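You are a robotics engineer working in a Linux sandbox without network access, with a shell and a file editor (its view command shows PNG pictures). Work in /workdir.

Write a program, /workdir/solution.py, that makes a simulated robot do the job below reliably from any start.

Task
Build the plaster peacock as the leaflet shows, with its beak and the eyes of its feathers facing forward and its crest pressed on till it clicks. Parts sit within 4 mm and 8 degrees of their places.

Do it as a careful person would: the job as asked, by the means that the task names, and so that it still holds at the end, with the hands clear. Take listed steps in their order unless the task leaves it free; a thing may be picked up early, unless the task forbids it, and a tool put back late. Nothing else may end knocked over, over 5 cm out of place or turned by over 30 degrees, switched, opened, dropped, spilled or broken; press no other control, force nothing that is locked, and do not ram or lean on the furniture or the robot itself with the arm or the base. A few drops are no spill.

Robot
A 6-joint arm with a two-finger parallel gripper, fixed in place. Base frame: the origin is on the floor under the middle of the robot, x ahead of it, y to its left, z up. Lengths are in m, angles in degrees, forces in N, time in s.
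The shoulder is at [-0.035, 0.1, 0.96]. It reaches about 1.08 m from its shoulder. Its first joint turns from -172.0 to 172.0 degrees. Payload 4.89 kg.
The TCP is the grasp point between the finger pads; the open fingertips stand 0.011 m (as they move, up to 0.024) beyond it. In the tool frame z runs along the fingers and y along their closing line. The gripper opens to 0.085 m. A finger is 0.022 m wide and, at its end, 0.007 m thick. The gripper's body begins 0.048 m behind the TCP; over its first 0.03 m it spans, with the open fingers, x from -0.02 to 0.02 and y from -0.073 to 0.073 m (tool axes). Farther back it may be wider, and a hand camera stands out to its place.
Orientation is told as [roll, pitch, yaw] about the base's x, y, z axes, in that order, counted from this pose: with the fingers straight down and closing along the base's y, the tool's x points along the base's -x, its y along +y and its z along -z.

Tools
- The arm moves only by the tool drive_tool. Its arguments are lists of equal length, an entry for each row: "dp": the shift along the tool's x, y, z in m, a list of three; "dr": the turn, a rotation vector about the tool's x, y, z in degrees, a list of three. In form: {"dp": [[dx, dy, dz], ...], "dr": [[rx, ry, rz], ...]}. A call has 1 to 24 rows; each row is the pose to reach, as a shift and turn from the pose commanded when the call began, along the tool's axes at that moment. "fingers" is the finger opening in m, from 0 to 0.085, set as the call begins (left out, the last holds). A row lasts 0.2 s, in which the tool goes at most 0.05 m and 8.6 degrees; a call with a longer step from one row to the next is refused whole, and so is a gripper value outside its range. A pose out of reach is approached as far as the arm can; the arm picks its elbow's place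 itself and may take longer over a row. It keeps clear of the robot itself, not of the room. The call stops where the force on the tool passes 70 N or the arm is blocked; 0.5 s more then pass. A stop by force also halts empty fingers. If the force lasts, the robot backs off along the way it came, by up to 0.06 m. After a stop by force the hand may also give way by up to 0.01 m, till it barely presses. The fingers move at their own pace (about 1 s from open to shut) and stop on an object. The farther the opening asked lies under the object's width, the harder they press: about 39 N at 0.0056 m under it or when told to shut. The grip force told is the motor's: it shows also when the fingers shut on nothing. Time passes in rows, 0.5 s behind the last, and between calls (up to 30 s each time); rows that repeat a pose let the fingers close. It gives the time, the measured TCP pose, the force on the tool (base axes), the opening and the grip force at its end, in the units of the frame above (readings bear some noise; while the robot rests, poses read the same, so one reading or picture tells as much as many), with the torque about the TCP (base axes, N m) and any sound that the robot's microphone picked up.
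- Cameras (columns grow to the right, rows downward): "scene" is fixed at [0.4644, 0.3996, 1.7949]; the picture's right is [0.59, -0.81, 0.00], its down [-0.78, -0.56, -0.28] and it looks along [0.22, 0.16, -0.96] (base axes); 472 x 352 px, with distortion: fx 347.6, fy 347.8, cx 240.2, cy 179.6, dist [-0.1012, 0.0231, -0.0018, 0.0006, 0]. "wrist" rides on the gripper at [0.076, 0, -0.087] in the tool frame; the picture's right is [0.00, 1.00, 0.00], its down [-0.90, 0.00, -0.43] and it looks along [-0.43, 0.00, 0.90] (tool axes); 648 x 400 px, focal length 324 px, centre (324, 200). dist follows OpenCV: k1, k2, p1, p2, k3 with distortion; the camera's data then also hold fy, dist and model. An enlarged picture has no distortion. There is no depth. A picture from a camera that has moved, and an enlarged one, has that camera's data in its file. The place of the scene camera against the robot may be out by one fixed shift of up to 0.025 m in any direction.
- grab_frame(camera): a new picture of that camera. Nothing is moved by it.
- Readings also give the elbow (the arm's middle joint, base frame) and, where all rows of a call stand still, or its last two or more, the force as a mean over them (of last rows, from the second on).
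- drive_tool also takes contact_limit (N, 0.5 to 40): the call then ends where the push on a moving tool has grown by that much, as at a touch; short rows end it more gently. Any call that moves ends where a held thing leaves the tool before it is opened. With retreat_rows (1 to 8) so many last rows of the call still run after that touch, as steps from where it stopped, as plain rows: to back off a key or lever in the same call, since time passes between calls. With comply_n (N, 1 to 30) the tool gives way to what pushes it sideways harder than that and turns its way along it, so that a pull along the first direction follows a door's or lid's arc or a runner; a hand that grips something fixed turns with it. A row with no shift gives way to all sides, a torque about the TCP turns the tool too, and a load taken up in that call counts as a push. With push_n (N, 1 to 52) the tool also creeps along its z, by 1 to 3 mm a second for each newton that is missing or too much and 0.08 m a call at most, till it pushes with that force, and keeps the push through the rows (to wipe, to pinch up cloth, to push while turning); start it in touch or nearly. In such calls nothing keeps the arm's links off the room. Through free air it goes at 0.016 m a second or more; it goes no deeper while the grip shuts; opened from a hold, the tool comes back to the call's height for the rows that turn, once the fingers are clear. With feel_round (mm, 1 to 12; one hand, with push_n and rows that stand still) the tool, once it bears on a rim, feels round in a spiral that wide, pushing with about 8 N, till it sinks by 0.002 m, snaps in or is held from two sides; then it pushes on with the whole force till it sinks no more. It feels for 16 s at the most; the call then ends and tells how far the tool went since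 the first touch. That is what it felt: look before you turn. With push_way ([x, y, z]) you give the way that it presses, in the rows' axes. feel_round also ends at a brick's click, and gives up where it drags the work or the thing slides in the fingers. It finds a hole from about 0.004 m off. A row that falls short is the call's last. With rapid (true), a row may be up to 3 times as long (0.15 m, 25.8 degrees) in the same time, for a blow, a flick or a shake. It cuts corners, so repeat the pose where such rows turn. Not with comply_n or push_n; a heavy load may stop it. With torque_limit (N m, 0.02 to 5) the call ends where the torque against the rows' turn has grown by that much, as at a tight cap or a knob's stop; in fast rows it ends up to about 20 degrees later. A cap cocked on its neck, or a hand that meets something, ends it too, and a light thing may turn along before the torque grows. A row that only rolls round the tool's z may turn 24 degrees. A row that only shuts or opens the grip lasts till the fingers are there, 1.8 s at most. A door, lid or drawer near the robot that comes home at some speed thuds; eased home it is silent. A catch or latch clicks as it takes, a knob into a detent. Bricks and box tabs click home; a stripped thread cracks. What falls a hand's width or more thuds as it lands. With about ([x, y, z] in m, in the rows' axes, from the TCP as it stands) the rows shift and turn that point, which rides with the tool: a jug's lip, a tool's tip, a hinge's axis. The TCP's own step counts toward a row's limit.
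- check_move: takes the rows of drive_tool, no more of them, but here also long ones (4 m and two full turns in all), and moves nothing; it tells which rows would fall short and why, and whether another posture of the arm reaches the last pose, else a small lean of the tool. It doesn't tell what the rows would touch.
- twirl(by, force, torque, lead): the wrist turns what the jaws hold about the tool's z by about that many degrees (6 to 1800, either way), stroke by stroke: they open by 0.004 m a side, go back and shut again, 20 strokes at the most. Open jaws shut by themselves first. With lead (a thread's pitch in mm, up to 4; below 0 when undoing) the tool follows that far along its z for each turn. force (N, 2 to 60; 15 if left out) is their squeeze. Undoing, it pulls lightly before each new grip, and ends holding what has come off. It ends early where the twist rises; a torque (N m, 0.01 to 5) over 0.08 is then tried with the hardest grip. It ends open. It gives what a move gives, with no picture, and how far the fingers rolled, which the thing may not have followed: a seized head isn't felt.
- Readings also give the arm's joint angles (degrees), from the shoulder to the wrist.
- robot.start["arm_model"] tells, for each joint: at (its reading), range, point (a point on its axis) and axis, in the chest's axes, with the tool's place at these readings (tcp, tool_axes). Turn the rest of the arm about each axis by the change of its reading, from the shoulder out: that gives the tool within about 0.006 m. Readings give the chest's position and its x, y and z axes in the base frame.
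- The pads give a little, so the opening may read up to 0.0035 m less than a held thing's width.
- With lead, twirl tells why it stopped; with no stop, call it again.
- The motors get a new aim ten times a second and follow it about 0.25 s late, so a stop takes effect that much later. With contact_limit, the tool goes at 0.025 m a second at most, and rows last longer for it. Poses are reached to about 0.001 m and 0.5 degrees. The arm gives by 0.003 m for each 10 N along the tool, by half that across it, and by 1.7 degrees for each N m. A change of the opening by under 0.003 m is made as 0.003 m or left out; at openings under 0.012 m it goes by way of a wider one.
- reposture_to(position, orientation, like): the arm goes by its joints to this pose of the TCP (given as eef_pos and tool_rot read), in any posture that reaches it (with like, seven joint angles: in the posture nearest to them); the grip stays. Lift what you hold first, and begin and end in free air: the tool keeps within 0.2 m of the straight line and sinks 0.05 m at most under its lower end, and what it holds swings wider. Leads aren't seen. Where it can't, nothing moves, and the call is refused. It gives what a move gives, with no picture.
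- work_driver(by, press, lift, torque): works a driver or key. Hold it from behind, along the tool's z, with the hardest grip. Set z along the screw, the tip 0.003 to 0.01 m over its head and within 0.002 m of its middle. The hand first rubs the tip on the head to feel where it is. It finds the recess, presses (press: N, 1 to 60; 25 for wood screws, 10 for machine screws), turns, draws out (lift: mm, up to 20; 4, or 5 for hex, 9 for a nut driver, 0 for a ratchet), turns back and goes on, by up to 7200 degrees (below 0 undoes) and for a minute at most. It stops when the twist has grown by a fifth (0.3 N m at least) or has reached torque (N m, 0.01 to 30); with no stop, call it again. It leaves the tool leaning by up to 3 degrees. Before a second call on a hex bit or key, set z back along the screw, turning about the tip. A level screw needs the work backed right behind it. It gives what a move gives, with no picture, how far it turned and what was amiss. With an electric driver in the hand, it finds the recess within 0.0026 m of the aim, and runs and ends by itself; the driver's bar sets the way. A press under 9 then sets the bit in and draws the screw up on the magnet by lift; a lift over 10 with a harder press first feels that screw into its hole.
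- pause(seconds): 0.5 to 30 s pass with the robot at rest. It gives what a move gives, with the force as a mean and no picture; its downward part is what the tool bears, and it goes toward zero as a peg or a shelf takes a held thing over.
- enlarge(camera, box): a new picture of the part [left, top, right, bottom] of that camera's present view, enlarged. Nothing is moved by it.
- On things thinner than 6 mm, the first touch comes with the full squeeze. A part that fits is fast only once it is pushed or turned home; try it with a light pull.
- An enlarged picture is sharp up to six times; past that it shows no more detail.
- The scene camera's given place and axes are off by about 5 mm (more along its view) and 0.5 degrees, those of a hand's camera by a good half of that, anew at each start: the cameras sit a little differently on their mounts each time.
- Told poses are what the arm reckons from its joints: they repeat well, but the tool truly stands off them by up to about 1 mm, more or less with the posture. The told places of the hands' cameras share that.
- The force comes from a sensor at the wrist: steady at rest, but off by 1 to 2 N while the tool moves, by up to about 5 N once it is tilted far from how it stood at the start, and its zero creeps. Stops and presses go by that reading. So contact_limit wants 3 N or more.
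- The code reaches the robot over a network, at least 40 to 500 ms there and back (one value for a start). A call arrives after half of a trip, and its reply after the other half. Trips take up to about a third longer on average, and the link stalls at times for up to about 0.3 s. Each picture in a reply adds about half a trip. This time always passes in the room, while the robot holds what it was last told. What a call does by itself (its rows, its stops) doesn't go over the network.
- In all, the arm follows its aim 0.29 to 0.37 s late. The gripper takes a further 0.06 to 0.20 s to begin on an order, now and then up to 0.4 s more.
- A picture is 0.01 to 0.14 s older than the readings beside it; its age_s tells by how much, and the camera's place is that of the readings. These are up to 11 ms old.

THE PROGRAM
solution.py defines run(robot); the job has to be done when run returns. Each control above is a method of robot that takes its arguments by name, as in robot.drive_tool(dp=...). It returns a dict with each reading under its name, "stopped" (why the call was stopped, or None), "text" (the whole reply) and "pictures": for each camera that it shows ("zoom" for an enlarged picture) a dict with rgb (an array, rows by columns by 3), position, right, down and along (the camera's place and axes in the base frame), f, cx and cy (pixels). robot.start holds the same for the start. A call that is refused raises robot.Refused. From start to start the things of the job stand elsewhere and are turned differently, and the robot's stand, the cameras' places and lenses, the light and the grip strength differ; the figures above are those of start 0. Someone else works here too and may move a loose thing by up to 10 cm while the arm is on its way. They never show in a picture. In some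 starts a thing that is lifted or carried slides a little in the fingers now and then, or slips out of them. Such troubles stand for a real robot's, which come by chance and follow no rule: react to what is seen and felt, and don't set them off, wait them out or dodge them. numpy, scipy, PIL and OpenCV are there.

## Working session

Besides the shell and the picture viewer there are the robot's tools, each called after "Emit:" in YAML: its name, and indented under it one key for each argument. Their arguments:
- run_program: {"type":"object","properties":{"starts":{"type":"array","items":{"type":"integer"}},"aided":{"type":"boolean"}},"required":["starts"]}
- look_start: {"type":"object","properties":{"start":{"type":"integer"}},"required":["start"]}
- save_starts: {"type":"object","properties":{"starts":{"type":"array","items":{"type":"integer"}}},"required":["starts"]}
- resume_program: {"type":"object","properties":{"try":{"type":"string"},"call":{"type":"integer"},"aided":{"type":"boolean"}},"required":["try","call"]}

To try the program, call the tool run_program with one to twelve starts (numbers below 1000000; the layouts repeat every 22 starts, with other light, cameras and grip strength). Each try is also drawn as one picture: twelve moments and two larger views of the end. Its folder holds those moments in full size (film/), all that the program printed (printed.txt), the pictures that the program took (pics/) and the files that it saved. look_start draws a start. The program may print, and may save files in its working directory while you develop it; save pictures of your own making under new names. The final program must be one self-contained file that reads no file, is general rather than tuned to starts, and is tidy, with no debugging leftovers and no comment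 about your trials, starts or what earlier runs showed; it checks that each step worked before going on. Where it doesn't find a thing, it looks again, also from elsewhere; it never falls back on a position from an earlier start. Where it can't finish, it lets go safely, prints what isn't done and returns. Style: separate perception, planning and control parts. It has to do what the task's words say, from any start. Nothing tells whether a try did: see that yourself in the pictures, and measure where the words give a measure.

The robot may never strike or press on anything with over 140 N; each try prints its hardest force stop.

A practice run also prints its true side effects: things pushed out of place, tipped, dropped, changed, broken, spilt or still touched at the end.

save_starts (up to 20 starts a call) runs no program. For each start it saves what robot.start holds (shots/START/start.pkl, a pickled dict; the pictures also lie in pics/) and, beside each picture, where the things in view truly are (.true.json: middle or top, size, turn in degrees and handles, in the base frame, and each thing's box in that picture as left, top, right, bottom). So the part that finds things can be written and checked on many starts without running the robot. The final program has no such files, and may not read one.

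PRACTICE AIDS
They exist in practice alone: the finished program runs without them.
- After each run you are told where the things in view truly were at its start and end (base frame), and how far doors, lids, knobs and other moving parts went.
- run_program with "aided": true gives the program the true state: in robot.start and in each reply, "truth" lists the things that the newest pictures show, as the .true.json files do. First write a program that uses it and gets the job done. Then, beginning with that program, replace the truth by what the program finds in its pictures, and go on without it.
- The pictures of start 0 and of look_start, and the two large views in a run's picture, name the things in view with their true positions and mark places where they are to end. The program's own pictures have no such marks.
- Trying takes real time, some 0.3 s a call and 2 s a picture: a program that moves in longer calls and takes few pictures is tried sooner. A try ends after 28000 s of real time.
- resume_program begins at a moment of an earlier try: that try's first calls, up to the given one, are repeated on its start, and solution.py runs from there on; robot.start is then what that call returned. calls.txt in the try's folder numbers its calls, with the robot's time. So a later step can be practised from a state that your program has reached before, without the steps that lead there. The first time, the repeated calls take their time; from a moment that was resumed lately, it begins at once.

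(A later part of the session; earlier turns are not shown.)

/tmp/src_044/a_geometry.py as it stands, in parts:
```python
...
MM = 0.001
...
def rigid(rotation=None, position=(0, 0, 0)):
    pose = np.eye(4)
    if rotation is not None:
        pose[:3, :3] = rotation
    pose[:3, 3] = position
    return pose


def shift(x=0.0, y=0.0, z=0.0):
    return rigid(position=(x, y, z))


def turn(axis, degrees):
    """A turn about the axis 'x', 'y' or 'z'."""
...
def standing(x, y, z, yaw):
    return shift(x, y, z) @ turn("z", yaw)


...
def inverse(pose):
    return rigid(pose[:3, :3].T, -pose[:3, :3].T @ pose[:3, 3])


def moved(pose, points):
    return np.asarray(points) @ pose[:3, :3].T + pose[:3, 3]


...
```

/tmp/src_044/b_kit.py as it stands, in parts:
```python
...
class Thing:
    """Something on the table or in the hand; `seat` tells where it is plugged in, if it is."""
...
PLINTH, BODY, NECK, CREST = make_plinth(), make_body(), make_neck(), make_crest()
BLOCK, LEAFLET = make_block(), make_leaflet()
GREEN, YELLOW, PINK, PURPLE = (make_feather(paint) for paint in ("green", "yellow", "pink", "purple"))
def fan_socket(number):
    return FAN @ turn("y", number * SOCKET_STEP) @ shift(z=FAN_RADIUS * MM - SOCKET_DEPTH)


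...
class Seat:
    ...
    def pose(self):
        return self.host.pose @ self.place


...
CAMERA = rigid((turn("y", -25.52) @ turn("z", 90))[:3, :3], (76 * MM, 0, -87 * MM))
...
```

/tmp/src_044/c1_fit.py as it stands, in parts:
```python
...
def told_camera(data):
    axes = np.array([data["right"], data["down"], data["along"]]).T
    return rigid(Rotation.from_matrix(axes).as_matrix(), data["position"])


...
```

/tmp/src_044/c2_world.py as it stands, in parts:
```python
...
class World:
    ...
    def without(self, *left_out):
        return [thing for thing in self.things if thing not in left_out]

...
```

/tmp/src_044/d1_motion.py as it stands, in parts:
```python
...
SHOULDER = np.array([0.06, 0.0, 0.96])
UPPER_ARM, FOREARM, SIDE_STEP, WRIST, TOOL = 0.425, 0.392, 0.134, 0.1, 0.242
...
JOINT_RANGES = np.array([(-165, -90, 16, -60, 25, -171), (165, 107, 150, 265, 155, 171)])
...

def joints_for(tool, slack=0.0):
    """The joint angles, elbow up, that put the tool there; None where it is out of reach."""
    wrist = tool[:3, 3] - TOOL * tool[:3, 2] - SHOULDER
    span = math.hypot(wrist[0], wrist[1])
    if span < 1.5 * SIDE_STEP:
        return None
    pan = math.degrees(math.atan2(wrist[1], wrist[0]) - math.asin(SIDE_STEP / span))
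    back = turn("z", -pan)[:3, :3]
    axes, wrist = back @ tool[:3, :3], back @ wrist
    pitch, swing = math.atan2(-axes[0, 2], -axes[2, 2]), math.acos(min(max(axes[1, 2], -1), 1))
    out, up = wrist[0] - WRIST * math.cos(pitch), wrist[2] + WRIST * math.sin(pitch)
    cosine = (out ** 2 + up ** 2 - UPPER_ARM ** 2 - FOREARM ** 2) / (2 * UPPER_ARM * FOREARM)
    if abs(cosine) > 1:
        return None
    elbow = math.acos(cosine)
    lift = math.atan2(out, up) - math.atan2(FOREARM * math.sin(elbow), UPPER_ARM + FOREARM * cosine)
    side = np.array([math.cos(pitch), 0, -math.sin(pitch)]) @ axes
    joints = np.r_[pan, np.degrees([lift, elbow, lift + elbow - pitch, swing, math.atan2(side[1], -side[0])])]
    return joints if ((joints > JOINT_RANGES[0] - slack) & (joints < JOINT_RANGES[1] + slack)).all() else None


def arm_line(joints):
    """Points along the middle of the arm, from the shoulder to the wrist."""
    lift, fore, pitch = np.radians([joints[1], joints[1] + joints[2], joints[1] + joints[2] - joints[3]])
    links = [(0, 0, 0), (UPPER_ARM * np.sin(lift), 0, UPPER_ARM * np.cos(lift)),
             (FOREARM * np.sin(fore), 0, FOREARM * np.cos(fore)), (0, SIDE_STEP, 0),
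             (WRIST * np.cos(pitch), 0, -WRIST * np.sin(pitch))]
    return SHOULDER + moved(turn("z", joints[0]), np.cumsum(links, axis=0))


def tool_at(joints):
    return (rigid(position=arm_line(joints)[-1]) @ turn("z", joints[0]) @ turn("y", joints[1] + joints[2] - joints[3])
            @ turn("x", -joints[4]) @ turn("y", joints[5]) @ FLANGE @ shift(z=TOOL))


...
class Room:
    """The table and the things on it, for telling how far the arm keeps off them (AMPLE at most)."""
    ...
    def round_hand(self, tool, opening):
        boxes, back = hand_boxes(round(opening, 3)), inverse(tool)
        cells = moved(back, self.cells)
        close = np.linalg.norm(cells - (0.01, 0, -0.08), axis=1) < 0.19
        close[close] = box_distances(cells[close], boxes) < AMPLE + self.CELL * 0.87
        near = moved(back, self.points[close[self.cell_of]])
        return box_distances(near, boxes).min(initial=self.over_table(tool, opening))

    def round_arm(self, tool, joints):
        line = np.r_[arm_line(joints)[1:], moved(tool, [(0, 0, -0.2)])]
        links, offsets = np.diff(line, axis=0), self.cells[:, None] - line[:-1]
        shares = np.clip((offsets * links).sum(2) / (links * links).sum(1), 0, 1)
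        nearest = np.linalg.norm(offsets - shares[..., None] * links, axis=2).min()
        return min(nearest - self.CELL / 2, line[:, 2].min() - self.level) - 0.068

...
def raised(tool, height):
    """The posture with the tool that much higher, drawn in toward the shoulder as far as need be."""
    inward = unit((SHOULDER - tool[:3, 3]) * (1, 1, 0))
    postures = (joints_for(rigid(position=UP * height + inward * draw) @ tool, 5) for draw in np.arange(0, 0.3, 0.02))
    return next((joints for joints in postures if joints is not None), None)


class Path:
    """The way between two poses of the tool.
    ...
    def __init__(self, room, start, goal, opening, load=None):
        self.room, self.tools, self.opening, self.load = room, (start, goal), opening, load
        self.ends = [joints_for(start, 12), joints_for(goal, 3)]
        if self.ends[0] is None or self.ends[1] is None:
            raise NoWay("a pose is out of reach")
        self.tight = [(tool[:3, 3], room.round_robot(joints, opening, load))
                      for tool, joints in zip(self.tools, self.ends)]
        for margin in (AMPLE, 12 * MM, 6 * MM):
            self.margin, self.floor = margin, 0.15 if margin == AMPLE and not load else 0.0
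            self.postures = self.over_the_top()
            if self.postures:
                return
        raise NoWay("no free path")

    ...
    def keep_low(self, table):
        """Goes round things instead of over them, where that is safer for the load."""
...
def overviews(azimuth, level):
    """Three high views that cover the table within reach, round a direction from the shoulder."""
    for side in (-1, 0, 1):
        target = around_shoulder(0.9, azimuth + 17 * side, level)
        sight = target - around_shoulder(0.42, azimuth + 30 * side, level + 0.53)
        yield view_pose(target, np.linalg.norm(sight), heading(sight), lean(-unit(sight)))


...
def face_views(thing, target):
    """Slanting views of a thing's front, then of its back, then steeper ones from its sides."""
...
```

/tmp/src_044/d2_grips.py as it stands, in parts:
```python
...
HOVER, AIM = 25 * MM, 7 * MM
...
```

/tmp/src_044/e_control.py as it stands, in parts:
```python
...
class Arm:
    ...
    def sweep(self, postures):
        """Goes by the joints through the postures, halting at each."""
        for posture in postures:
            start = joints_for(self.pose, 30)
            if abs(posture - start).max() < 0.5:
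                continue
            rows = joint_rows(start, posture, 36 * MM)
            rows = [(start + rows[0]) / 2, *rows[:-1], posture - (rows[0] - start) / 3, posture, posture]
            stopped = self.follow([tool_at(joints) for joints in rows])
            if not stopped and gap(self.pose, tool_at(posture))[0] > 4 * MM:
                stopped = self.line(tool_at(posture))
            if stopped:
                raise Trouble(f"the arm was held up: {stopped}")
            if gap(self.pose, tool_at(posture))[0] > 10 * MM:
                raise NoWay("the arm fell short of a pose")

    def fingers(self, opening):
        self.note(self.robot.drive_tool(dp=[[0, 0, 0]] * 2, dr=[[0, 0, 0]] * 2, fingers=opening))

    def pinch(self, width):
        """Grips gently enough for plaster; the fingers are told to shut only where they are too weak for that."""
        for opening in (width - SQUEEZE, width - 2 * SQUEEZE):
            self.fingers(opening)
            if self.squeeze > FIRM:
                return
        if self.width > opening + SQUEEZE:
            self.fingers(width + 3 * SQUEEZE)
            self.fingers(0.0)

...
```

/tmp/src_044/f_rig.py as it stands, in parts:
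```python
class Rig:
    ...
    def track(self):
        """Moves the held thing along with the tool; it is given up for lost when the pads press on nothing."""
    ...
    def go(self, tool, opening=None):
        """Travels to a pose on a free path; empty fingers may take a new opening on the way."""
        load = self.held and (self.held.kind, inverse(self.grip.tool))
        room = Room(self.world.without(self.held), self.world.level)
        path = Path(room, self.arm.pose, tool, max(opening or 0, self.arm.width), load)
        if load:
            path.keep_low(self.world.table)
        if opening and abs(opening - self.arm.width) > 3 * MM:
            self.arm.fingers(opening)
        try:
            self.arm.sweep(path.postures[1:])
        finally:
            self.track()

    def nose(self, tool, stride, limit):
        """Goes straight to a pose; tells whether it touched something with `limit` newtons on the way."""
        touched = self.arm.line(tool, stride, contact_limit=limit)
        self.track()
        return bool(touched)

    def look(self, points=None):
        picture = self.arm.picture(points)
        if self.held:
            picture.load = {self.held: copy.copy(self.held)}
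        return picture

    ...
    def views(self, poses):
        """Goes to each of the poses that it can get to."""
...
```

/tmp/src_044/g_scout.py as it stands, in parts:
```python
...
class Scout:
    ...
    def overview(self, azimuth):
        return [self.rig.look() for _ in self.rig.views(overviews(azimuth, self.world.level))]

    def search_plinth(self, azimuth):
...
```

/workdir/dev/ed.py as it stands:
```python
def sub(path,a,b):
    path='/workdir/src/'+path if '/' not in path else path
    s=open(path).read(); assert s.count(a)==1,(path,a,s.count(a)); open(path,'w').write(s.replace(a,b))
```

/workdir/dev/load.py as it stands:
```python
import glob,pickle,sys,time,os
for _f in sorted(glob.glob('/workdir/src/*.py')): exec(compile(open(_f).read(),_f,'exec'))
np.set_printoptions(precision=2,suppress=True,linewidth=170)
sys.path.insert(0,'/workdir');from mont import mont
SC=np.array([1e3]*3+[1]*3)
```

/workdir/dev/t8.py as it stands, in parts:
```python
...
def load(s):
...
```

```bash
cd /workdir && ls runs/045_start1008/pics | sed -n '1,4p;$p'; ls runs/045_start1008/pics | wc -l; grep -n enlarge runs/045_start1008/calls.txt | tail -30 | tr '\n' ';'; tail -5 runs/045_start1008/calls.txt; cat mont.py
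```

```text
000_scene.json
000_scene.png
000_wrist.json
000_wrist.png
274_zoom.png
154
132:132 309.4 s enlarge;138:138 321.1 s enlarge;142:142 329.6 s enlarge;143:143 330.0 s enlarge;145:145 332.8 s enlarge;149:149 339.4 s enlarge;158:158 360.7 s enlarge;160:160 366.2 s enlarge;163:163 375.1 s enlarge;164:164 375.6 s enlarge;170:170 387.1 s enlarge;174:174 399.7 s enlarge;175:175 400.1 s enlarge;177:177 402.9 s enlarge;186:186 429.3 s enlarge;188:188 434.8 s enlarge;191:191 442.4 s enlarge;192:192 442.9 s enlarge;198:198 454.9 s enlarge;201:201 462.9 s enlarge;202:202 463.4 s enlarge;204:204 466.1 s enlarge;208:208 472.7 s enlarge;218:218 498.0 s enlarge;221:221 506.7 s enlarge;222:222 507.3 s enlarge;228:228 518.7 s enlarge;232:232 528.4 s enlarge;233:233 528.9 s enlarge;235:235 531.7 s enlarge;236 533.5 s drive_tool
237 539.0 s drive_tool
238 541.2 s drive_tool
239 543.0 s drive_tool
240 545.8 s drive_tool
import cv2,sys,numpy as np,pickle
def mont(ims,cols):
    h=max(i.shape[0] for i in ims);w=max(i.shape[1] for i in ims)
    rows=(len(ims)+cols-1)//cols
    o=np.zeros((rows*h,cols*w,3),np.uint8)
    for k,i in enumerate(ims):
        o[k//cols*h:k//cols*h+i.shape[0],k%cols*w:k%cols*w+i.shape[1]]=i
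    return o
```

View /workdir/runs/045_start1008/film.png

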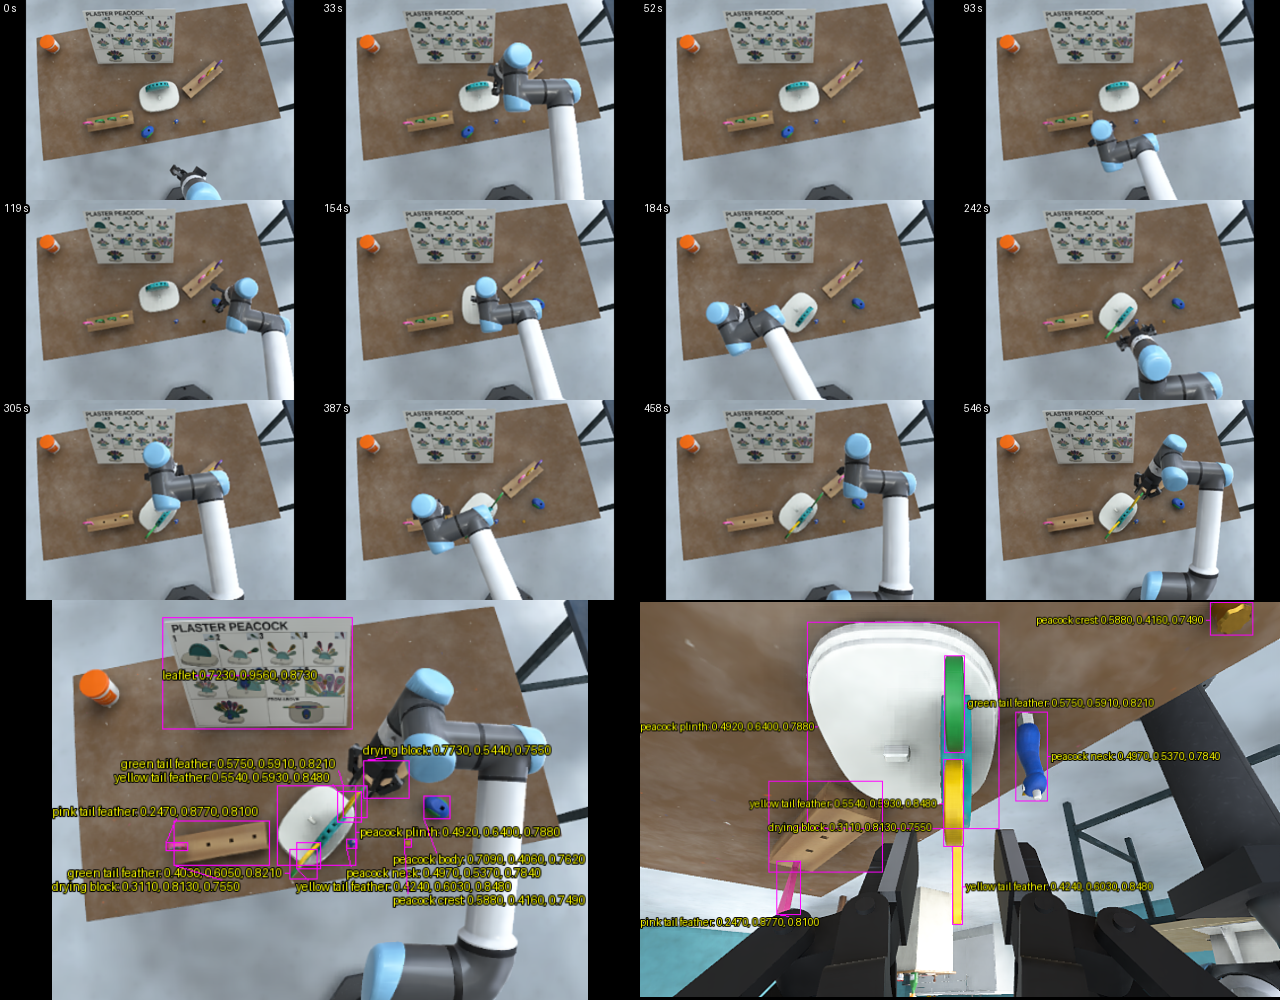

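```bash
cd /workdir && export OMP_NUM_THREADS=1 && cat > dev/t37.py <<'E'
exec(open('/workdir/dev/load.py').read())
import json
d=json.load(open('runs/045_start1008/pics/274_zoom.json'));d=d.get('camera',d) if isinstance(d.get('camera'),dict) else d
tool=told_camera(d)@inverse(CAMERA)
pl=Thing(PLINTH,standing(.492,.64,.74,175))
things=[pl]+[Thing(k,pl.pose@fan_socket(n)) for k,n in((GREEN,3),(GREEN,-3),(YELLOW,2),(YELLOW,-2))]
things+=[Thing(BLOCK,standing(.773,.544,.74,-14)),Thing(BLOCK,standing(.311,.813,.74,-45)),Thing(PINK,standing(.744,.552,.75,-14)),Thing(PURPLE,standing(.86,.522,.75,-14)),Thing(PINK,standing(.247,.877,.75,-45)),Thing(BODY,standing(.709,.406,.74,0)),Thing(NECK,standing(.497,.537,.74,-110)),Thing(CREST,standing(.588,.416,.74,0)),Thing(LEAFLET,standing(.723,.956,.74,-55)@shift(0,-.0965,0))]
ax=(pl.pose@fan_socket(-2))[:3,2];print(ax)
tool=rigid(position=-ax*.031)@tool@shift(z=-.055)
print(tool,joints_for(tool,30))
room=Room(things,.74);j=joints_for(tool,12)
for o in (.031,.085): print(o,room.round_hand(tool,o),room.round_arm(tool,j))
for t in things: print(t,round(Room([t],0).round_hand(tool,.085),4),round(Room([t],0).round_arm(tool,j),4))
for o in (.031,.085):
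  for g in list(face_views(pl,moved(pl.pose,(0,.02,.11))))+list(overviews(50,.74)):
    try: print(o,len(Path(room,tool,g,o).postures))
    except NoWay as e: print(o,e)
E
python dev/t37.py
```

```text
[ 0.64 -0.06  0.77]
[[ 0.84 -0.08 -0.53  0.6 ]
 [-0.07 -1.    0.04  0.59]
 [-0.54  0.   -0.84  0.92]
 [ 0.    0.    0.    1.  ]] [  32.1    73.37    3.5    49.91   71.36 -147.85]Traceback (most recent call last):
  File "/workdir/dev/t37.py", line 12, in <module>
    for o in (.031,.085): print(o,room.round_hand(tool,o),room.round_arm(tool,j))
                                                          ~~~~~~~~~~~~~~^^^^^^^^
  File "/workdir/src/d1_motion.py", line 86, in round_arm
    line = np.r_[arm_line(joints)[1:], moved(tool, [(0, 0, -0.2)])]
                 ~~~~~~~~^^^^^^^^
  File "/workdir/src/d1_motion.py", line 37, in arm_line
    lift, fore, pitch = np.radians([joints[1], joints[1] + joints[2], joints[1] + joints[2] - joints[3]])
                                    ~~~~~~^^^
TypeError: 'NoneType' object is not subscriptable
```

```bash
cd /workdir && export OMP_NUM_THREADS=1 && cat > /tmp/e4.py <<'E'
exec(open('/workdir/dev/ed.py').read())
s=open('/workdir/src/d1_motion.py').read()
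a=s.index('def joints_for');b=s.index('def arm_line')
s=s[:a]+'''def posture_at(tool):
    """The joint angles, elbow up, that put the tool there, or as near to there as the arm stretches."""
    wrist = tool[:3, 3] - TOOL * tool[:3, 2] - SHOULDER
    pan = math.degrees(math.atan2(wrist[1], wrist[0]) - math.asin(SIDE_STEP / max(math.hypot(*wrist[:2]), SIDE_STEP)))
    back = turn("z", -pan)[:3, :3]
    axes, wrist = back @ tool[:3, :3], back @ wrist
    pitch, swing = math.atan2(-axes[0, 2], -axes[2, 2]), math.acos(min(max(axes[1, 2], -1), 1))
    out, up = wrist[0] - WRIST * math.cos(pitch), wrist[2] + WRIST * math.sin(pitch)
    cosine = min(max((out ** 2 + up ** 2 - UPPER_ARM ** 2 - FOREARM ** 2) / (2 * UPPER_ARM * FOREARM), -1), 1)
    elbow = math.acos(cosine)
    lift = math.atan2(out, up) - math.atan2(FOREARM * math.sin(elbow), UPPER_ARM + FOREARM * cosine)
    side = np.array([math.cos(pitch), 0, -math.sin(pitch)]) @ axes
    return np.array([pan, *np.degrees([lift, elbow, lift + elbow - pitch, swing, math.atan2(side[1], -side[0])])])


def joints_for(tool, slack=0.0):
    """The posture for a pose of the tool; None where it is out of reach or too near to the robot's column."""
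    if math.dist(tool[:2, 3] - TOOL * tool[:2, 2], SHOULDER[:2]) < 1.5 * SIDE_STEP:
        return None
    joints = posture_at(tool)
    in_range = ((joints > JOINT_RANGES[0] - slack) & (joints < JOINT_RANGES[1] + slack)).all()
    return joints if in_range and joints[2] > 0 else None


'''+s[b:]
open('/workdir/src/d1_motion.py','w').write(s)
sub('d1_motion.py','''        self.ends = [joints_for(start, 12), joints_for(goal, 3)]
        if self.ends[0] is None or self.ends[1] is None:
''','''        self.ends = [posture_at(start), joints_for(goal, 3)]
        if self.ends[1] is None:
''')
sub('e_control.py','start = joints_for(self.pose, 30)','start = posture_at(self.pose)')
sub('f_rig.py','''        """Travels to a pose on a free path; empty fingers may take a new opening on the way."""
        load = self.held and (self.held.kind, inverse(self.grip.tool))
        room = Room(self.world.without(self.held), self.world.level)
        path = Path(room, self.arm.pose, tool, max(opening or 0, self.arm.width), load)
        if load:
            path.keep_low(self.world.table)
        if opening and abs(opening - self.arm.width) > 3 * MM:
            self.arm.fingers(opening)
        try:
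            self.arm.sweep(path.postures[1:])
        finally:
            self.track()
''','''        """Travels to a pose on a free path; empty fingers take a new opening before that, if there is room for it."""
        arm, load = self.arm, self.held and (self.held.kind, inverse(self.grip.tool))
        room = Room(self.world.without(self.held), self.world.level)
        at_once = opening and room.round_hand(arm.pose, opening) > 4 * MM
        path = Path(room, arm.pose, tool, max(opening if at_once else 0, arm.width), load)
        if load:
            path.keep_low(self.world.table)
        if at_once:
            arm.open_to(opening)
        try:
            arm.sweep(path.postures[1:])
        finally:
            self.track()
        if opening:
            arm.open_to(opening)

    def rise(self):
        """Feels its way up out of a place from which no free path leads."""
        posture = raised(self.arm.pose, 2 * HOVER)
        if posture is not None:
            self.nose(tool_at(posture), 4 * MM, 4)
''')
sub('e_control.py','''    def pinch(self, width):''','''    def open_to(self, opening):
        if abs(opening - self.width) > 3 * MM:
            self.fingers(opening)

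    def pinch(self, width):''')
sub('g_scout.py','''        return [self.rig.look() for _ in self.rig.views(overviews(azimuth, self.world.level))]
''','''        pictures = [self.rig.look() for _ in self.rig.views(overviews(azimuth, self.world.level))]
        if not pictures:
            self.rig.rise()
        return pictures
''')
E
python /tmp/e4.py; sed -i 's/j=joints_for(tool,12)/j=posture_at(tool)/' dev/t37.py; python dev/t37.py | tail -32 | tr '\n' ';'; python dev/mk.py; python dev/lint.py; python dev/mk.py dev/debug.py
```

```text
purple feather 0.02 0.1799;pink feather 0.02 0.5027;body 0.02 0.2591;neck 0.02 0.2487;crest 0.02 0.298;leaflet 0.02 0.2019;0.031 a pose is out of reach;0.031 a pose is out of reach;0.031 a pose is out of reach;0.031 4;0.031 a pose is out of reach;0.031 2;0.031 2;0.031 2;0.031 2;0.031 2;0.031 2;0.031 2;0.031 2;0.085 a pose is out of reach;0.085 a pose is out of reach;0.085 a pose is out of reach;0.085 2;0.085 a pose is out of reach;0.085 2;0.085 2;0.085 2;0.085 2;0.085 2;0.085 2;0.085 2;0.085 2;unused def run
undefined set()
long [] lines 2550
[]
```

Emit:
run_program:
  starts: [1008,1003]
  aided: true

```text
start 1008: the program ran to its end; ended at 1452 s after 631 calls; force stops 0; side effects: none; picture: runs/046_start1008/film.png
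truly, at the start (base frame, m): peacock plinth middle [0.565, 0.684, 0.788], turned -44.0 degrees; peacock body middle [0.378, 0.625, 0.761], turned 76.0 degrees; peacock neck middle [0.497, 0.537, 0.784], turned -110.0 degrees; green tail feather middle [0.332, 0.794, 0.81], turned -44.0 degrees; yellow tail feather middle [0.802, 0.537, 0.81], turned -14.0 degrees; pink tail feather middle [0.246, 0.878, 0.81], turned -44.0 degrees; purple tail feather middle [0.86, 0.522, 0.81], turned -14.0 degrees; pink tail feather middle [0.744, 0.552, 0.81], turned -14.0 degrees; yellow tail feather middle [0.375, 0.752, 0.81], turned -44.0 degrees; green tail feather middle [0.289, 0.836, 0.81], turned -44.0 degrees; peacock crest middle [0.588, 0.416, 0.749], turned -18.0 degrees
truly, at the end (base frame, m): peacock plinth middle [0.489, 0.649, 0.788], turned 170.0 degrees; peacock body middle [0.491, 0.66, 0.784], turned 170.0 degrees; peacock neck middle [0.494, 0.677, 0.832], turned 170.0 degrees; green tail feather middle [0.396, 0.622, 0.821], turned 170.0 degrees; yellow tail feather middle [0.545, 0.596, 0.848], turned 170.0 degrees; pink tail feather middle [0.517, 0.601, 0.866], turned 170.0 degrees; purple tail feather middle [0.482, 0.608, 0.872], turned 170.0 degrees; pink tail feather middle [0.446, 0.614, 0.866], turned 170.0 degrees; yellow tail feather middle [0.417, 0.619, 0.848], turned 170.0 degrees; green tail feather middle [0.566, 0.592, 0.821], turned 170.0 degrees; peacock crest middle [0.493, 0.671, 0.879], turned -58.0 degrees
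Trouble: the yellow feather does not find its seat.
Trouble: the plinth is not where it was.
The neck has been moved.
The peacock is built.

start 1003: the program ran to its end; ended at 920 s after 419 calls; force stops 0; side effects: none; picture: runs/046_start1003/film.png
truly, at the start (base frame, m): peacock plinth middle [0.504, 0.593, 0.788], turned 53.0 degrees; peacock body middle [0.245, 0.672, 0.761], turned 18.0 degrees; peacock neck middle [0.75, 0.269, 0.784], turned -110.0 degrees; green tail feather middle [0.328, 0.76, 0.81], turned -66.0 degrees; yellow tail feather middle [0.672, 0.394, 0.81], turned -21.0 degrees; pink tail feather middle [0.279, 0.87, 0.81], turned -66.0 degrees; purple tail feather middle [0.728, 0.373, 0.81], turned -21.0 degrees; pink tail feather middle [0.616, 0.416, 0.81], turned -21.0 degrees; yellow tail feather middle [0.352, 0.705, 0.81], turned -66.0 degrees; green tail feather middle [0.304, 0.815, 0.81], turned -66.0 degrees; peacock crest middle [0.902, 0.508, 0.749], turned 162.0 degrees; drying block middle [0.644, 0.405, 0.755], turned -21.0 degrees; drying block middle [0.316, 0.787, 0.755], turned -66.0 degrees
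truly, at the end (base frame, m): peacock plinth middle [0.522, 0.6, 0.788], turned 106.0 degrees; peacock body middle [0.534, 0.602, 0.784], turned 106.0 degrees; peacock neck middle [0.55, 0.607, 0.832], turned 107.0 degrees; green tail feather middle [0.505, 0.505, 0.821], turned 106.0 degrees; yellow tail feather middle [0.499, 0.526, 0.848], turned 106.0 degrees; pink tail feather middle [0.492, 0.554, 0.866], turned 106.0 degrees; purple tail feather middle [0.482, 0.589, 0.872], turned 106.0 degrees; pink tail feather middle [0.472, 0.623, 0.866], turned 106.0 degrees; yellow tail feather middle [0.464, 0.651, 0.848], turned 106.0 degrees; green tail feather middle [0.458, 0.671, 0.821], turned 106.0 degrees; peacock crest middle [0.545, 0.606, 0.879], turned -118.0 degrees
The crest has been moved.
The peacock is built.
```

```bash
cd /workdir && ls runs | tail -30 && wc -l src/*.py && wc -l runs/046_start1008/debug.txt && python dev/brief.py 046 | cut -c1-220 | head -120
```

```text
038_start262
039_start262
040_start262
041_start262
042_start262
043_start262
044_start263
044_start286
044_start287
044_start288
044_start290
044_start291
044_start292
044_start293
044_start294
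044_start295
044_start296
044_start297
045_start1002
045_start1003
045_start1004
045_start1005
045_start1006
045_start1007
045_start1008
045_start1009
045_start1010
045_start1011
046_start1003
046_start1008
   177 src/a_geometry.py
   236 src/b_kit.py
   254 src/c1_fit.py
    88 src/c2_world.py
   371 src/c3_find.py
   280 src/d1_motion.py
   448 src/d2_grips.py
    86 src/e_control.py
    70 src/f_rig.py
   210 src/g_scout.py
   193 src/h_hands.py
   137 src/i_job.py
  2550 total
357 runs/046_start1008/debug.txt
== 046_start1003
   380 c121 review green feather [-0.3 0.4 0.2 -0. 0. 1.3] TRUE [-0.3 0.7 0.4] tilt 0/0.1
   1318 c384 #[116] fit_seated neck 0.35/14 [-1.6 -0.2 -0.5 0. 2.2 -3.8] TRUE [0.6 0.2 0.8] tilt 0/2.4
   1325 c386 #[118] fit_seated neck 0.05/1 [-0.9 0. -1.2 0.7 -0.1 1.8] TRUE [1.2 0.4 1.5] tilt 0/0.3
   1337 c390 #[119] fit_seated neck 0.05/1 [-0.9 0. -1.1 0.8 -0.6 1.6] TRUE [1.6 0.5 1.4] tilt 0/0.6
   1351 c394 #[120] fit_seated neck 0.05/1 [-1. -0. -1.2 0.6 0.1 1.8] TRUE [1.1 0.3 1.6] tilt 0/0.3
   1417 c411 SAYS ['heard: snap']
    SLIDE SLIDE gr! gr. gr. ye. ye. pi! pi. pu. bo. ne. cr!!. | 1448 c419 END
== 046_start1008
   455 c129 review green feather [-1.1 -0.1 0.1 -0. -0.1 0.1] TRUE [ 0.5 0.1 -0.2] tilt 0/0.1
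   635 c181 #[60] fit_held yellow feather 0.42/77 [-1.6 -0.5 0. -0.5 0.9 -0.2] TRUE [ 1.4 0.1 -22.3] tilt 39/41.2
   650 c185 #[61] fit_held yellow feather 0.42/77 [-0.3 0.3 0. 0.3 0.2 0. ] TRUE [ 2. -0.1 -22.8] tilt 39/40.8
   667 c189 #[62] fit_held yellow feather 0.44/77 [-0.9 0.1 0. 0.1 0.5 -0. ] TRUE [ 2. -0.2 -23. ] tilt 40/41.0
   683 c193 #[63] fit_held yellow feather 0.44/78 [-3.6 -0. 0. -0. 2.1 -0. ] TRUE [ 3. -0. -23.2] tilt 42/42.0
   699 c197 #[64] fit_held yellow feather 0.47/78 [-0.6 -0. 0. -0. 0.4 0. ] TRUE [ 3.2 0.8 -23.4] tilt 41/40.6
   715 c201 #[65] fit_held yellow feather 0.54/80 [-2.7 -0.1 0. -0.1 1.6 -0.1] TRUE [ 3.7 0.5 -23.3] tilt 42/41.5
   728 c205 #[66] fit_held yellow feather 0.51/82 [-1.1 0.2 0. 0.2 0.6 -0. ] TRUE [ 4.2 0.1 -23.8] tilt 42/41.1
   743 c209 #[67] fit_held yellow feather 0.52/81 [-1. -0.1 0. -0. 0.6 -0.1] TRUE [ 5. -0.2 -23.6] tilt 43/41.6
   757 c213 #[68] fit_held yellow feather 0.52/81 [ 0.2 0.1 -0. 0.1 -0.1 -0.1] TRUE [ 4.5 0.1 -23. ] tilt 41/39.9
   771 c217 #[69] fit_held yellow feather 0.52/82 [-0.8 -0.1 0. -0. 0.4 -0.1] TRUE [ 4.8 0.1 -23.6] tilt 42/40.8
   785 c221 #[70] fit_held yellow feather 0.52/81 [-0.2 -0. -0. -0. 0.1 -0.1] TRUE [ 4.3 0.7 -23.7] tilt 42/40.4
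   785 c221 TROUBLE the yellow feather does not find its seat
   910 c250 #[87] fit_held yellow feather 0.70/88 [ 1.6 1.6 -17.5 0.9 1.1 0.8] TRUE [ 3.5 0.1 -10. ] tilt 40/41.3
   910 c250 #[86] on_table plinth 0.33/218 [ 1. -4.8 -0.1 0.2 -0.1 -0.9] TRUE [ 2.4 -3.6 -0. ] tilt 0/0.2
   910 c250 TROUBLE the plinth is not where it was
   1101 c297 review yellow feather [ 0.6 -2.7 0.1 0.8 -0.8 0.2] TRUE [-0.7 0.6 -0.2] tilt 3/1.1
   1291 c351 review yellow feather [ 0.6 -0.6 0.2 0.1 -0.3 -0.6] TRUE [ 1. 1.2 -0.2] tilt 0/0.3
   1700 c463 review purple feather [ 0.8 1.5 -0.1 -0.8 -0.7 0.4] TRUE [ 0.7 0.5 -0. ] tilt 2/1.1
   2291 c623 SAYS ['heard: snap']
    bo SLIDE gr. gr. gr. ye!!!!!!!!!!!!. ye. ye. ye. pi. pi. pu. pu. bo. ne ne ne. cr. | 2324 c631 END
```

```bash
cd /workdir && cat src/h_hands.py src/i_job.py
```

```text
# ============================================================================
# The job: handling things
# ============================================================================

NUDGES = [(0, 0), (0, 0), (1.2, 0), (-1.2, 0), (0, 1.2), (0, -1.2), (2.4, 0.5), (-2.4, -0.5), (2, -1.2), (-2, 1.2)]
BESIDE = (0, 4)


class Hands:
    """Takes things up, plugs them in, sets them down and slides the plinth."""

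    def __init__(self, rig, scout):
        self.rig, self.arm, self.world, self.scout = rig, rig.arm, rig.world, scout
        self.failed_grips = []

    def hover_over(self, thing, grip):
        """Stands off from a thing and looks; tells whether all is still as planned."""
        before = thing.pose
        self.rig.go(thing.pose @ grip.tool @ shift(z=-STAND_OFF), grip.opening)
        picture = self.rig.look()
        if self.scout.glance(picture):
            return False
        if thing.seat and thing.seat.host.kind is BLOCK:
            self.scout.confirm(thing.seat.host, picture)
        self.scout.confirm(thing, picture if thing.kind is PLINTH else self.rig.look(thing.window()))
        return (np.linalg.norm(thing.middle - moved(before, thing.kind.centre)) < 4 * MM
                and gap(before, thing.pose)[1] < 5)

    def close_on(self, thing, grip):
        arm, tool = self.arm, thing.pose @ grip.tool
        arm.line(tool @ shift(z=-0.85 * STAND_OFF))
        if not self.rig.nose(tool, 5 * MM, 5):
            arm.line(tool)
        reached = gap(arm.pose, tool)[0] < 3 * MM
        if reached:
            arm.pinch(grip.width)
        if not reached or arm.squeeze < FIRM or not -7 * MM < arm.width - grip.width < 2 * MM:
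            self.failed_grips.append(grip)
            self.let_go(grip)
            raise Trouble(f"the fingers got no proper hold of the {thing}")

    def let_go(self, grip):
        self.arm.fingers(grip.opening)
        self.rig.held = None
        self.arm.line(self.arm.pose @ shift(z=-STAND_OFF), 8 * MM)

    def take(self, thing, seats, keep_free):
        """Picks a thing up in a grip that leads to one of the seats, or to a rest if none are given."""
        for _ in range(4):
            pick = Transfer(self.world, thing, seats, keep_free).pick(self.failed_grips)
            if not pick:
                raise NoWay(f"there is no way to take the {thing}")
            thing.pose = pick.pose
            if self.hover_over(thing, pick.grip):
                break
        else:
            raise Trouble(f"the place of the {thing} is unclear")
        self.close_on(thing, pick.grip)
        rig, way_out = self.rig, Stop(thing.pose, thing.seat).way_out
        rig.held, rig.grip, thing.seat = thing, pick.grip, None
        self.arm.clicked &= thing.kind is not CREST
        lifted = rigid(position=way_out) @ self.arm.pose
        if rig.nose(lifted, 5 * MM, 8) and rig.nose(lifted, 3 * MM, 12):
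            self.failed_grips.append(pick.grip)
            self.let_go(pick.grip)
            raise Trouble(f"the {thing} does not come free")
        self.scout.gauge(rig.look(thing.window()), known=False)

    def put(self, seats, keep_free):
        """Brings the held thing to one of the seats, or to a rest where it can be gripped anew."""
        rig, thing = self.rig, self.rig.held
        for _ in range(4):
            grip = rig.grip
            stop = Transfer(self.world, thing, seats, keep_free).drop(grip)
            if not stop:
                raise NoWay(f"there is no way to put the {thing} down")
            spin = stop.seat and inverse(stop.seat.pose) @ stop.pose
            rig.go(rigid(position=stop.way_out) @ stop.pose @ grip.tool)
            picture = rig.look()
            changed = self.scout.glance(picture)
            self.scout.gauge(rig.look(thing.window()))
            if stop.seat:
                self.scout.confirm(stop.seat.host, picture)
            far, angle = gap(grip.tool, rig.grip.tool)
            if not changed and far < 5 * MM and angle < 5:
                break
        if stop.seat:
            self.plug(stop.seat, spin)
        else:
            self.set_down(stop.pose)

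    def set_down(self, pose):
        """The neck is set down leaning forward a little, since from a backward lean it rocks over onto its beak."""
        rig, thing = self.rig, self.rig.held
        tool = pose @ turn("x", 1.2 if thing.kind is NECK and lean(pose[:3, 2]) < 5 else 0) @ rig.grip.tool
        if not rig.nose(shift(z=5 * MM) @ tool, 4 * MM, 3) and not rig.nose(shift(z=-18 * MM) @ tool, 1.3 * MM, 3):
            rig.nose(shift(z=HOVER) @ tool, 5 * MM, 8)
            raise Trouble(f"the {thing} did not meet the table")
        thing.pose = pose
        self.let_go(rig.grip)

    def lay_down(self, keep_free, tilts=(0,)):
        """Lowers the held thing onto a free part of the table, as it hangs or tilted so that it tips over."""
        rig, thing = self.rig, self.rig.held
        for pose in layings(self.world, thing, rig.grip, keep_free, tilts):
            if list(rig.views([shift(z=HOVER) @ pose @ rig.grip.tool])):
                return self.set_down(pose)
        raise NoWay(f"there is no room to lay the {thing} down")

    def plug(self, seat, spin):
        """Steers the held thing into a seat by eye and by touch, pushes it home and lets go."""
        rig, thing = self.rig, self.rig.held

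        def tool_for(height, nudge=(0, 0)):
            return seat.pose @ spin @ shift(nudge[0] * MM, nudge[1] * MM, height) @ rig.grip.tool

        def height():
            return (inverse(seat.pose) @ thing.pose)[2, 3]

        def lift(distance):
            return rigid(position=seat.pose[:3, 2] * distance)

        def aim(firm):
            mouth = moved(seat.pose, box_corners((-0.02, -0.02, seat.depth), (0.02, 0.02, seat.depth)))
            picture = rig.look(np.r_[thing.window(4 * MM), mouth])
            self.scout.gauge(picture, firm=firm)
            self.scout.confirm(seat.host, picture)

        def lower(nudge):
            rig.nose(tool_for(seat.depth + 3 * MM, nudge), 2 * MM, 4)
            rig.nose(tool_for(-6 * MM, nudge), 1.2 * MM, 5)

        def rise_from_rim():
            rig.adopt(lift(seat.depth - height()) @ thing.pose)
            rig.nose(lift(5 * MM) @ self.arm.pose, 2 * MM, 8)
            aim(firm=True)

        try:
            rig.nose(tool_for(seat.depth + AIM), 4 * MM, 4)
            aim(firm=False)
            if thing.kind.name == "feather" and rig.grip.slid > 3 * MM:  # Its length is hard to see; it is felt.
                lower(BESIDE)
                rise_from_rim()
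            for nudge in NUDGES:
                lower(nudge)
                if height() < 0.62 * seat.depth:
                    break
                rise_from_rim()
            else:
                raise Trouble(f"the {thing} does not find its seat")
            rig.nose(lift(-max(height(), 0) - 3 * MM) @ self.arm.pose, 0.8 * MM, 7)
        except Trouble:
            if rig.held:
                rig.nose(lift(seat.depth + HOVER - height()) @ self.arm.pose, 4 * MM, 12)
            raise
        thing.seat = seat
        self.let_go(rig.grip)
        if seat.host.kind is BLOCK:
            self.scout.review(thing)
        else:
            self.scout.inspect([thing])

    def press(self, crest):
        """Presses the crest down with the shut fingertips, ever harder, till it clicks."""
        rig, arm = self.rig, self.arm
        grip = plan_press(self.world, crest)
        tool, down = crest.pose @ grip.tool, -crest.home()[:3, 2]
        rig.go(tool @ shift(z=-STAND_OFF), WIDEST / 2)
        arm.fingers(0.0)
        try:
            arm.line(rigid(position=-down * 12 * MM) @ tool)
            for force in (5, 14, 20, 27, 35):
                if not rig.nose(rigid(position=down * (6 + force / 2) * MM) @ tool, MM, force) or arm.clicked:
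                    break
        finally:
            arm.line(rigid(position=-down * 2 * HOVER) @ tool, 8 * MM)
        if not arm.clicked:
            raise Trouble("the crest did not click")

    def slide_plinth(self, grip, poses):
        """Slides the plinth over the table through the poses."""
        plinth = self.world.one_of(PLINTH)
        if not self.hover_over(plinth, grip):
            return
        self.close_on(plinth, grip)
        held_up = self.arm.follow([shift(z=MM) @ pose @ grip.tool for pose in poses + poses[-1:]], contact_limit=16)
        self.world.put(plinth, self.arm.pose @ inverse(grip.tool))
        self.let_go(grip)
        self.scout.locate_plinth()
        if held_up:
            raise Trouble("the plinth did not slide freely")


# ============================================================================
# The job: the leaflet's steps
# ============================================================================

@contextlib.contextmanager
def reported():
    try:
        yield
    except Trouble as trouble:
        print(f"Trouble: {trouble}.")


class Job:
    """Does what the state of the build calls for next; after any trouble it looks at everything anew."""

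    MOST_ACTIONS, MOST_TROUBLES = 90, 14

    def __init__(self, robot):
        self.scene, self.rig = robot.start["pictures"]["scene"], Rig(robot)
        self.world, self.scout = self.rig.world, Scout(self.rig)
        self.hands = Hands(self.rig, self.scout)
        self.site_ready, self.clearing, self.fumbles = False, None, 0

    def build(self):
        """Tells whether the peacock stands finished and has been looked over."""
        troubles, informed = 0, False
        for _ in range(self.MOST_ACTIONS):
            try:
                if not informed:
                    self.take_stock()
                    informed = True
                if self.world.open_steps():
                    self.advance(self.world.open_steps()[0])
                    continue
                if not self.rig.arm.clicked:
                    self.hands.press(self.world.one_of(CREST))
                self.scout.inspect(self.world.riders(self.world.one_of(PLINTH)))
                if not self.world.open_steps():
                    return True
                informed = not self.scout.missing()
            except Trouble as trouble:
                print(f"Trouble: {trouble}.")
                troubles, informed = troubles + 1, False
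                self.fumbles += bool(self.rig.held)
                if troubles > self.MOST_TROUBLES:
                    break
        return False

    def take_stock(self):
        plinth = self.world.one_of(PLINTH)
        if plinth:
            self.scout.locate_plinth()
            if self.world.riders(plinth):
                self.scout.inspect(self.world.riders(plinth))
        else:
            self.scout.first_look(self.scene)
        self.scout.survey()
        self.site_ready = False

    def advance(self, step):
        """Does one thing toward a step."""
        world, held = self.world, self.rig.held
        seats = [Seat(world.one_of(step.host), place, step.depth) for place in world.open_places(step)]
        keep_free = peacock_at(world.one_of(PLINTH).pose)
        if not held:
            self.clearing, self.fumbles = None, 0
            if self.site_ready:
                self.fetch(step, seats, keep_free)
            else:
                self.prepare_site()
        elif self.fumbles > 2:
            self.hands.lay_down(keep_free)
        elif self.clearing or self.fumbles == 2 or held.kind is not step.kind:
            self.hands.put((), self.clearing or keep_free)
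        else:
            self.hands.put([seat for seat in seats if world.vacant(seat.pose)], keep_free)

    def prepare_site(self):
        """Slides the plinth to where the arm reaches all its seats, after clearing away what is in the way."""
        slide = plan_slide(self.world)
        stranded = not slide and stranded_parts(self.world)
        if stranded:
            self.clear_away(stranded, peacock_at(self.world.one_of(PLINTH).pose))
        elif not slide:
            self.site_ready = True
        elif slide.blockers:
            self.clear_away(slide.blockers, [Thing(PLINTH, pose) for pose in slide.poses] + peacock_at(slide.poses[-1]))
        else:
            self.hands.slide_plinth(slide.grip, slide.poses)

    def clear_away(self, blockers, keep_free):
        movable = [thing for thing in blockers if Transfer(self.world, thing, (), keep_free).pick()]
        self.hands.take((movable or blockers)[0], (), keep_free)
        self.clearing = keep_free

    def fetch(self, step, seats, keep_free):
        """Takes up the best part for a step, or else something that keeps the hand from it."""
        world, spares = self.world, self.world.spares(step)
        if not spares:
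            raise Trouble(f"no {Thing(step.kind, None)} is to be seen")
        for thing in spares:
            if world.riders(thing):
                return self.clear_away(world.riders(thing)[-1:], keep_free)
        choices = []
        for thing in spares:
            vacant = [seat for seat in seats if world.vacant(seat.pose, thing)]
            pick = Transfer(world, thing, vacant, keep_free).pick(self.hands.failed_grips)
            choices += [((not thing.seat, -pick.detours, pick.merit), thing, vacant)] if pick else []
        if choices:
            _, thing, vacant = max(choices, key=lambda choice: choice[0])
            return self.hands.take(thing, vacant, keep_free)
        blockers = blockers_of(world, spares[0], seats, keep_free)
        if blockers:
            return self.clear_away(blockers, keep_free + spares)
        if not spares[0].seat and not world.stands(spares[0]):
            self.hands.take(spares[0], (), keep_free)
            self.hands.lay_down(keep_free, tilts=(55, -55, 0))
        raise NoWay(f"there is no way to bring the {spares[0]} to its place as it lies")

    def withdraw(self):
        """Puts down what is still held and takes the hand up and away."""
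        for way in (functools.partial(self.hands.put, ()), self.hands.lay_down, self.hands.lay_down):
            with reported():
                if self.rig.held:
                    way([])
        with reported():
            next(self.rig.views(overviews(self.scout.azimuth, self.world.level)), None)


def run(robot):
    job = Job(robot)
    done = job.build()
    job.withdraw()
    left = [str(Thing(step.kind, None)) for step in job.world.open_steps()]
    print("The peacock is built." if done else f"Not done: {', '.join(left) or 'the last check'}.")
```

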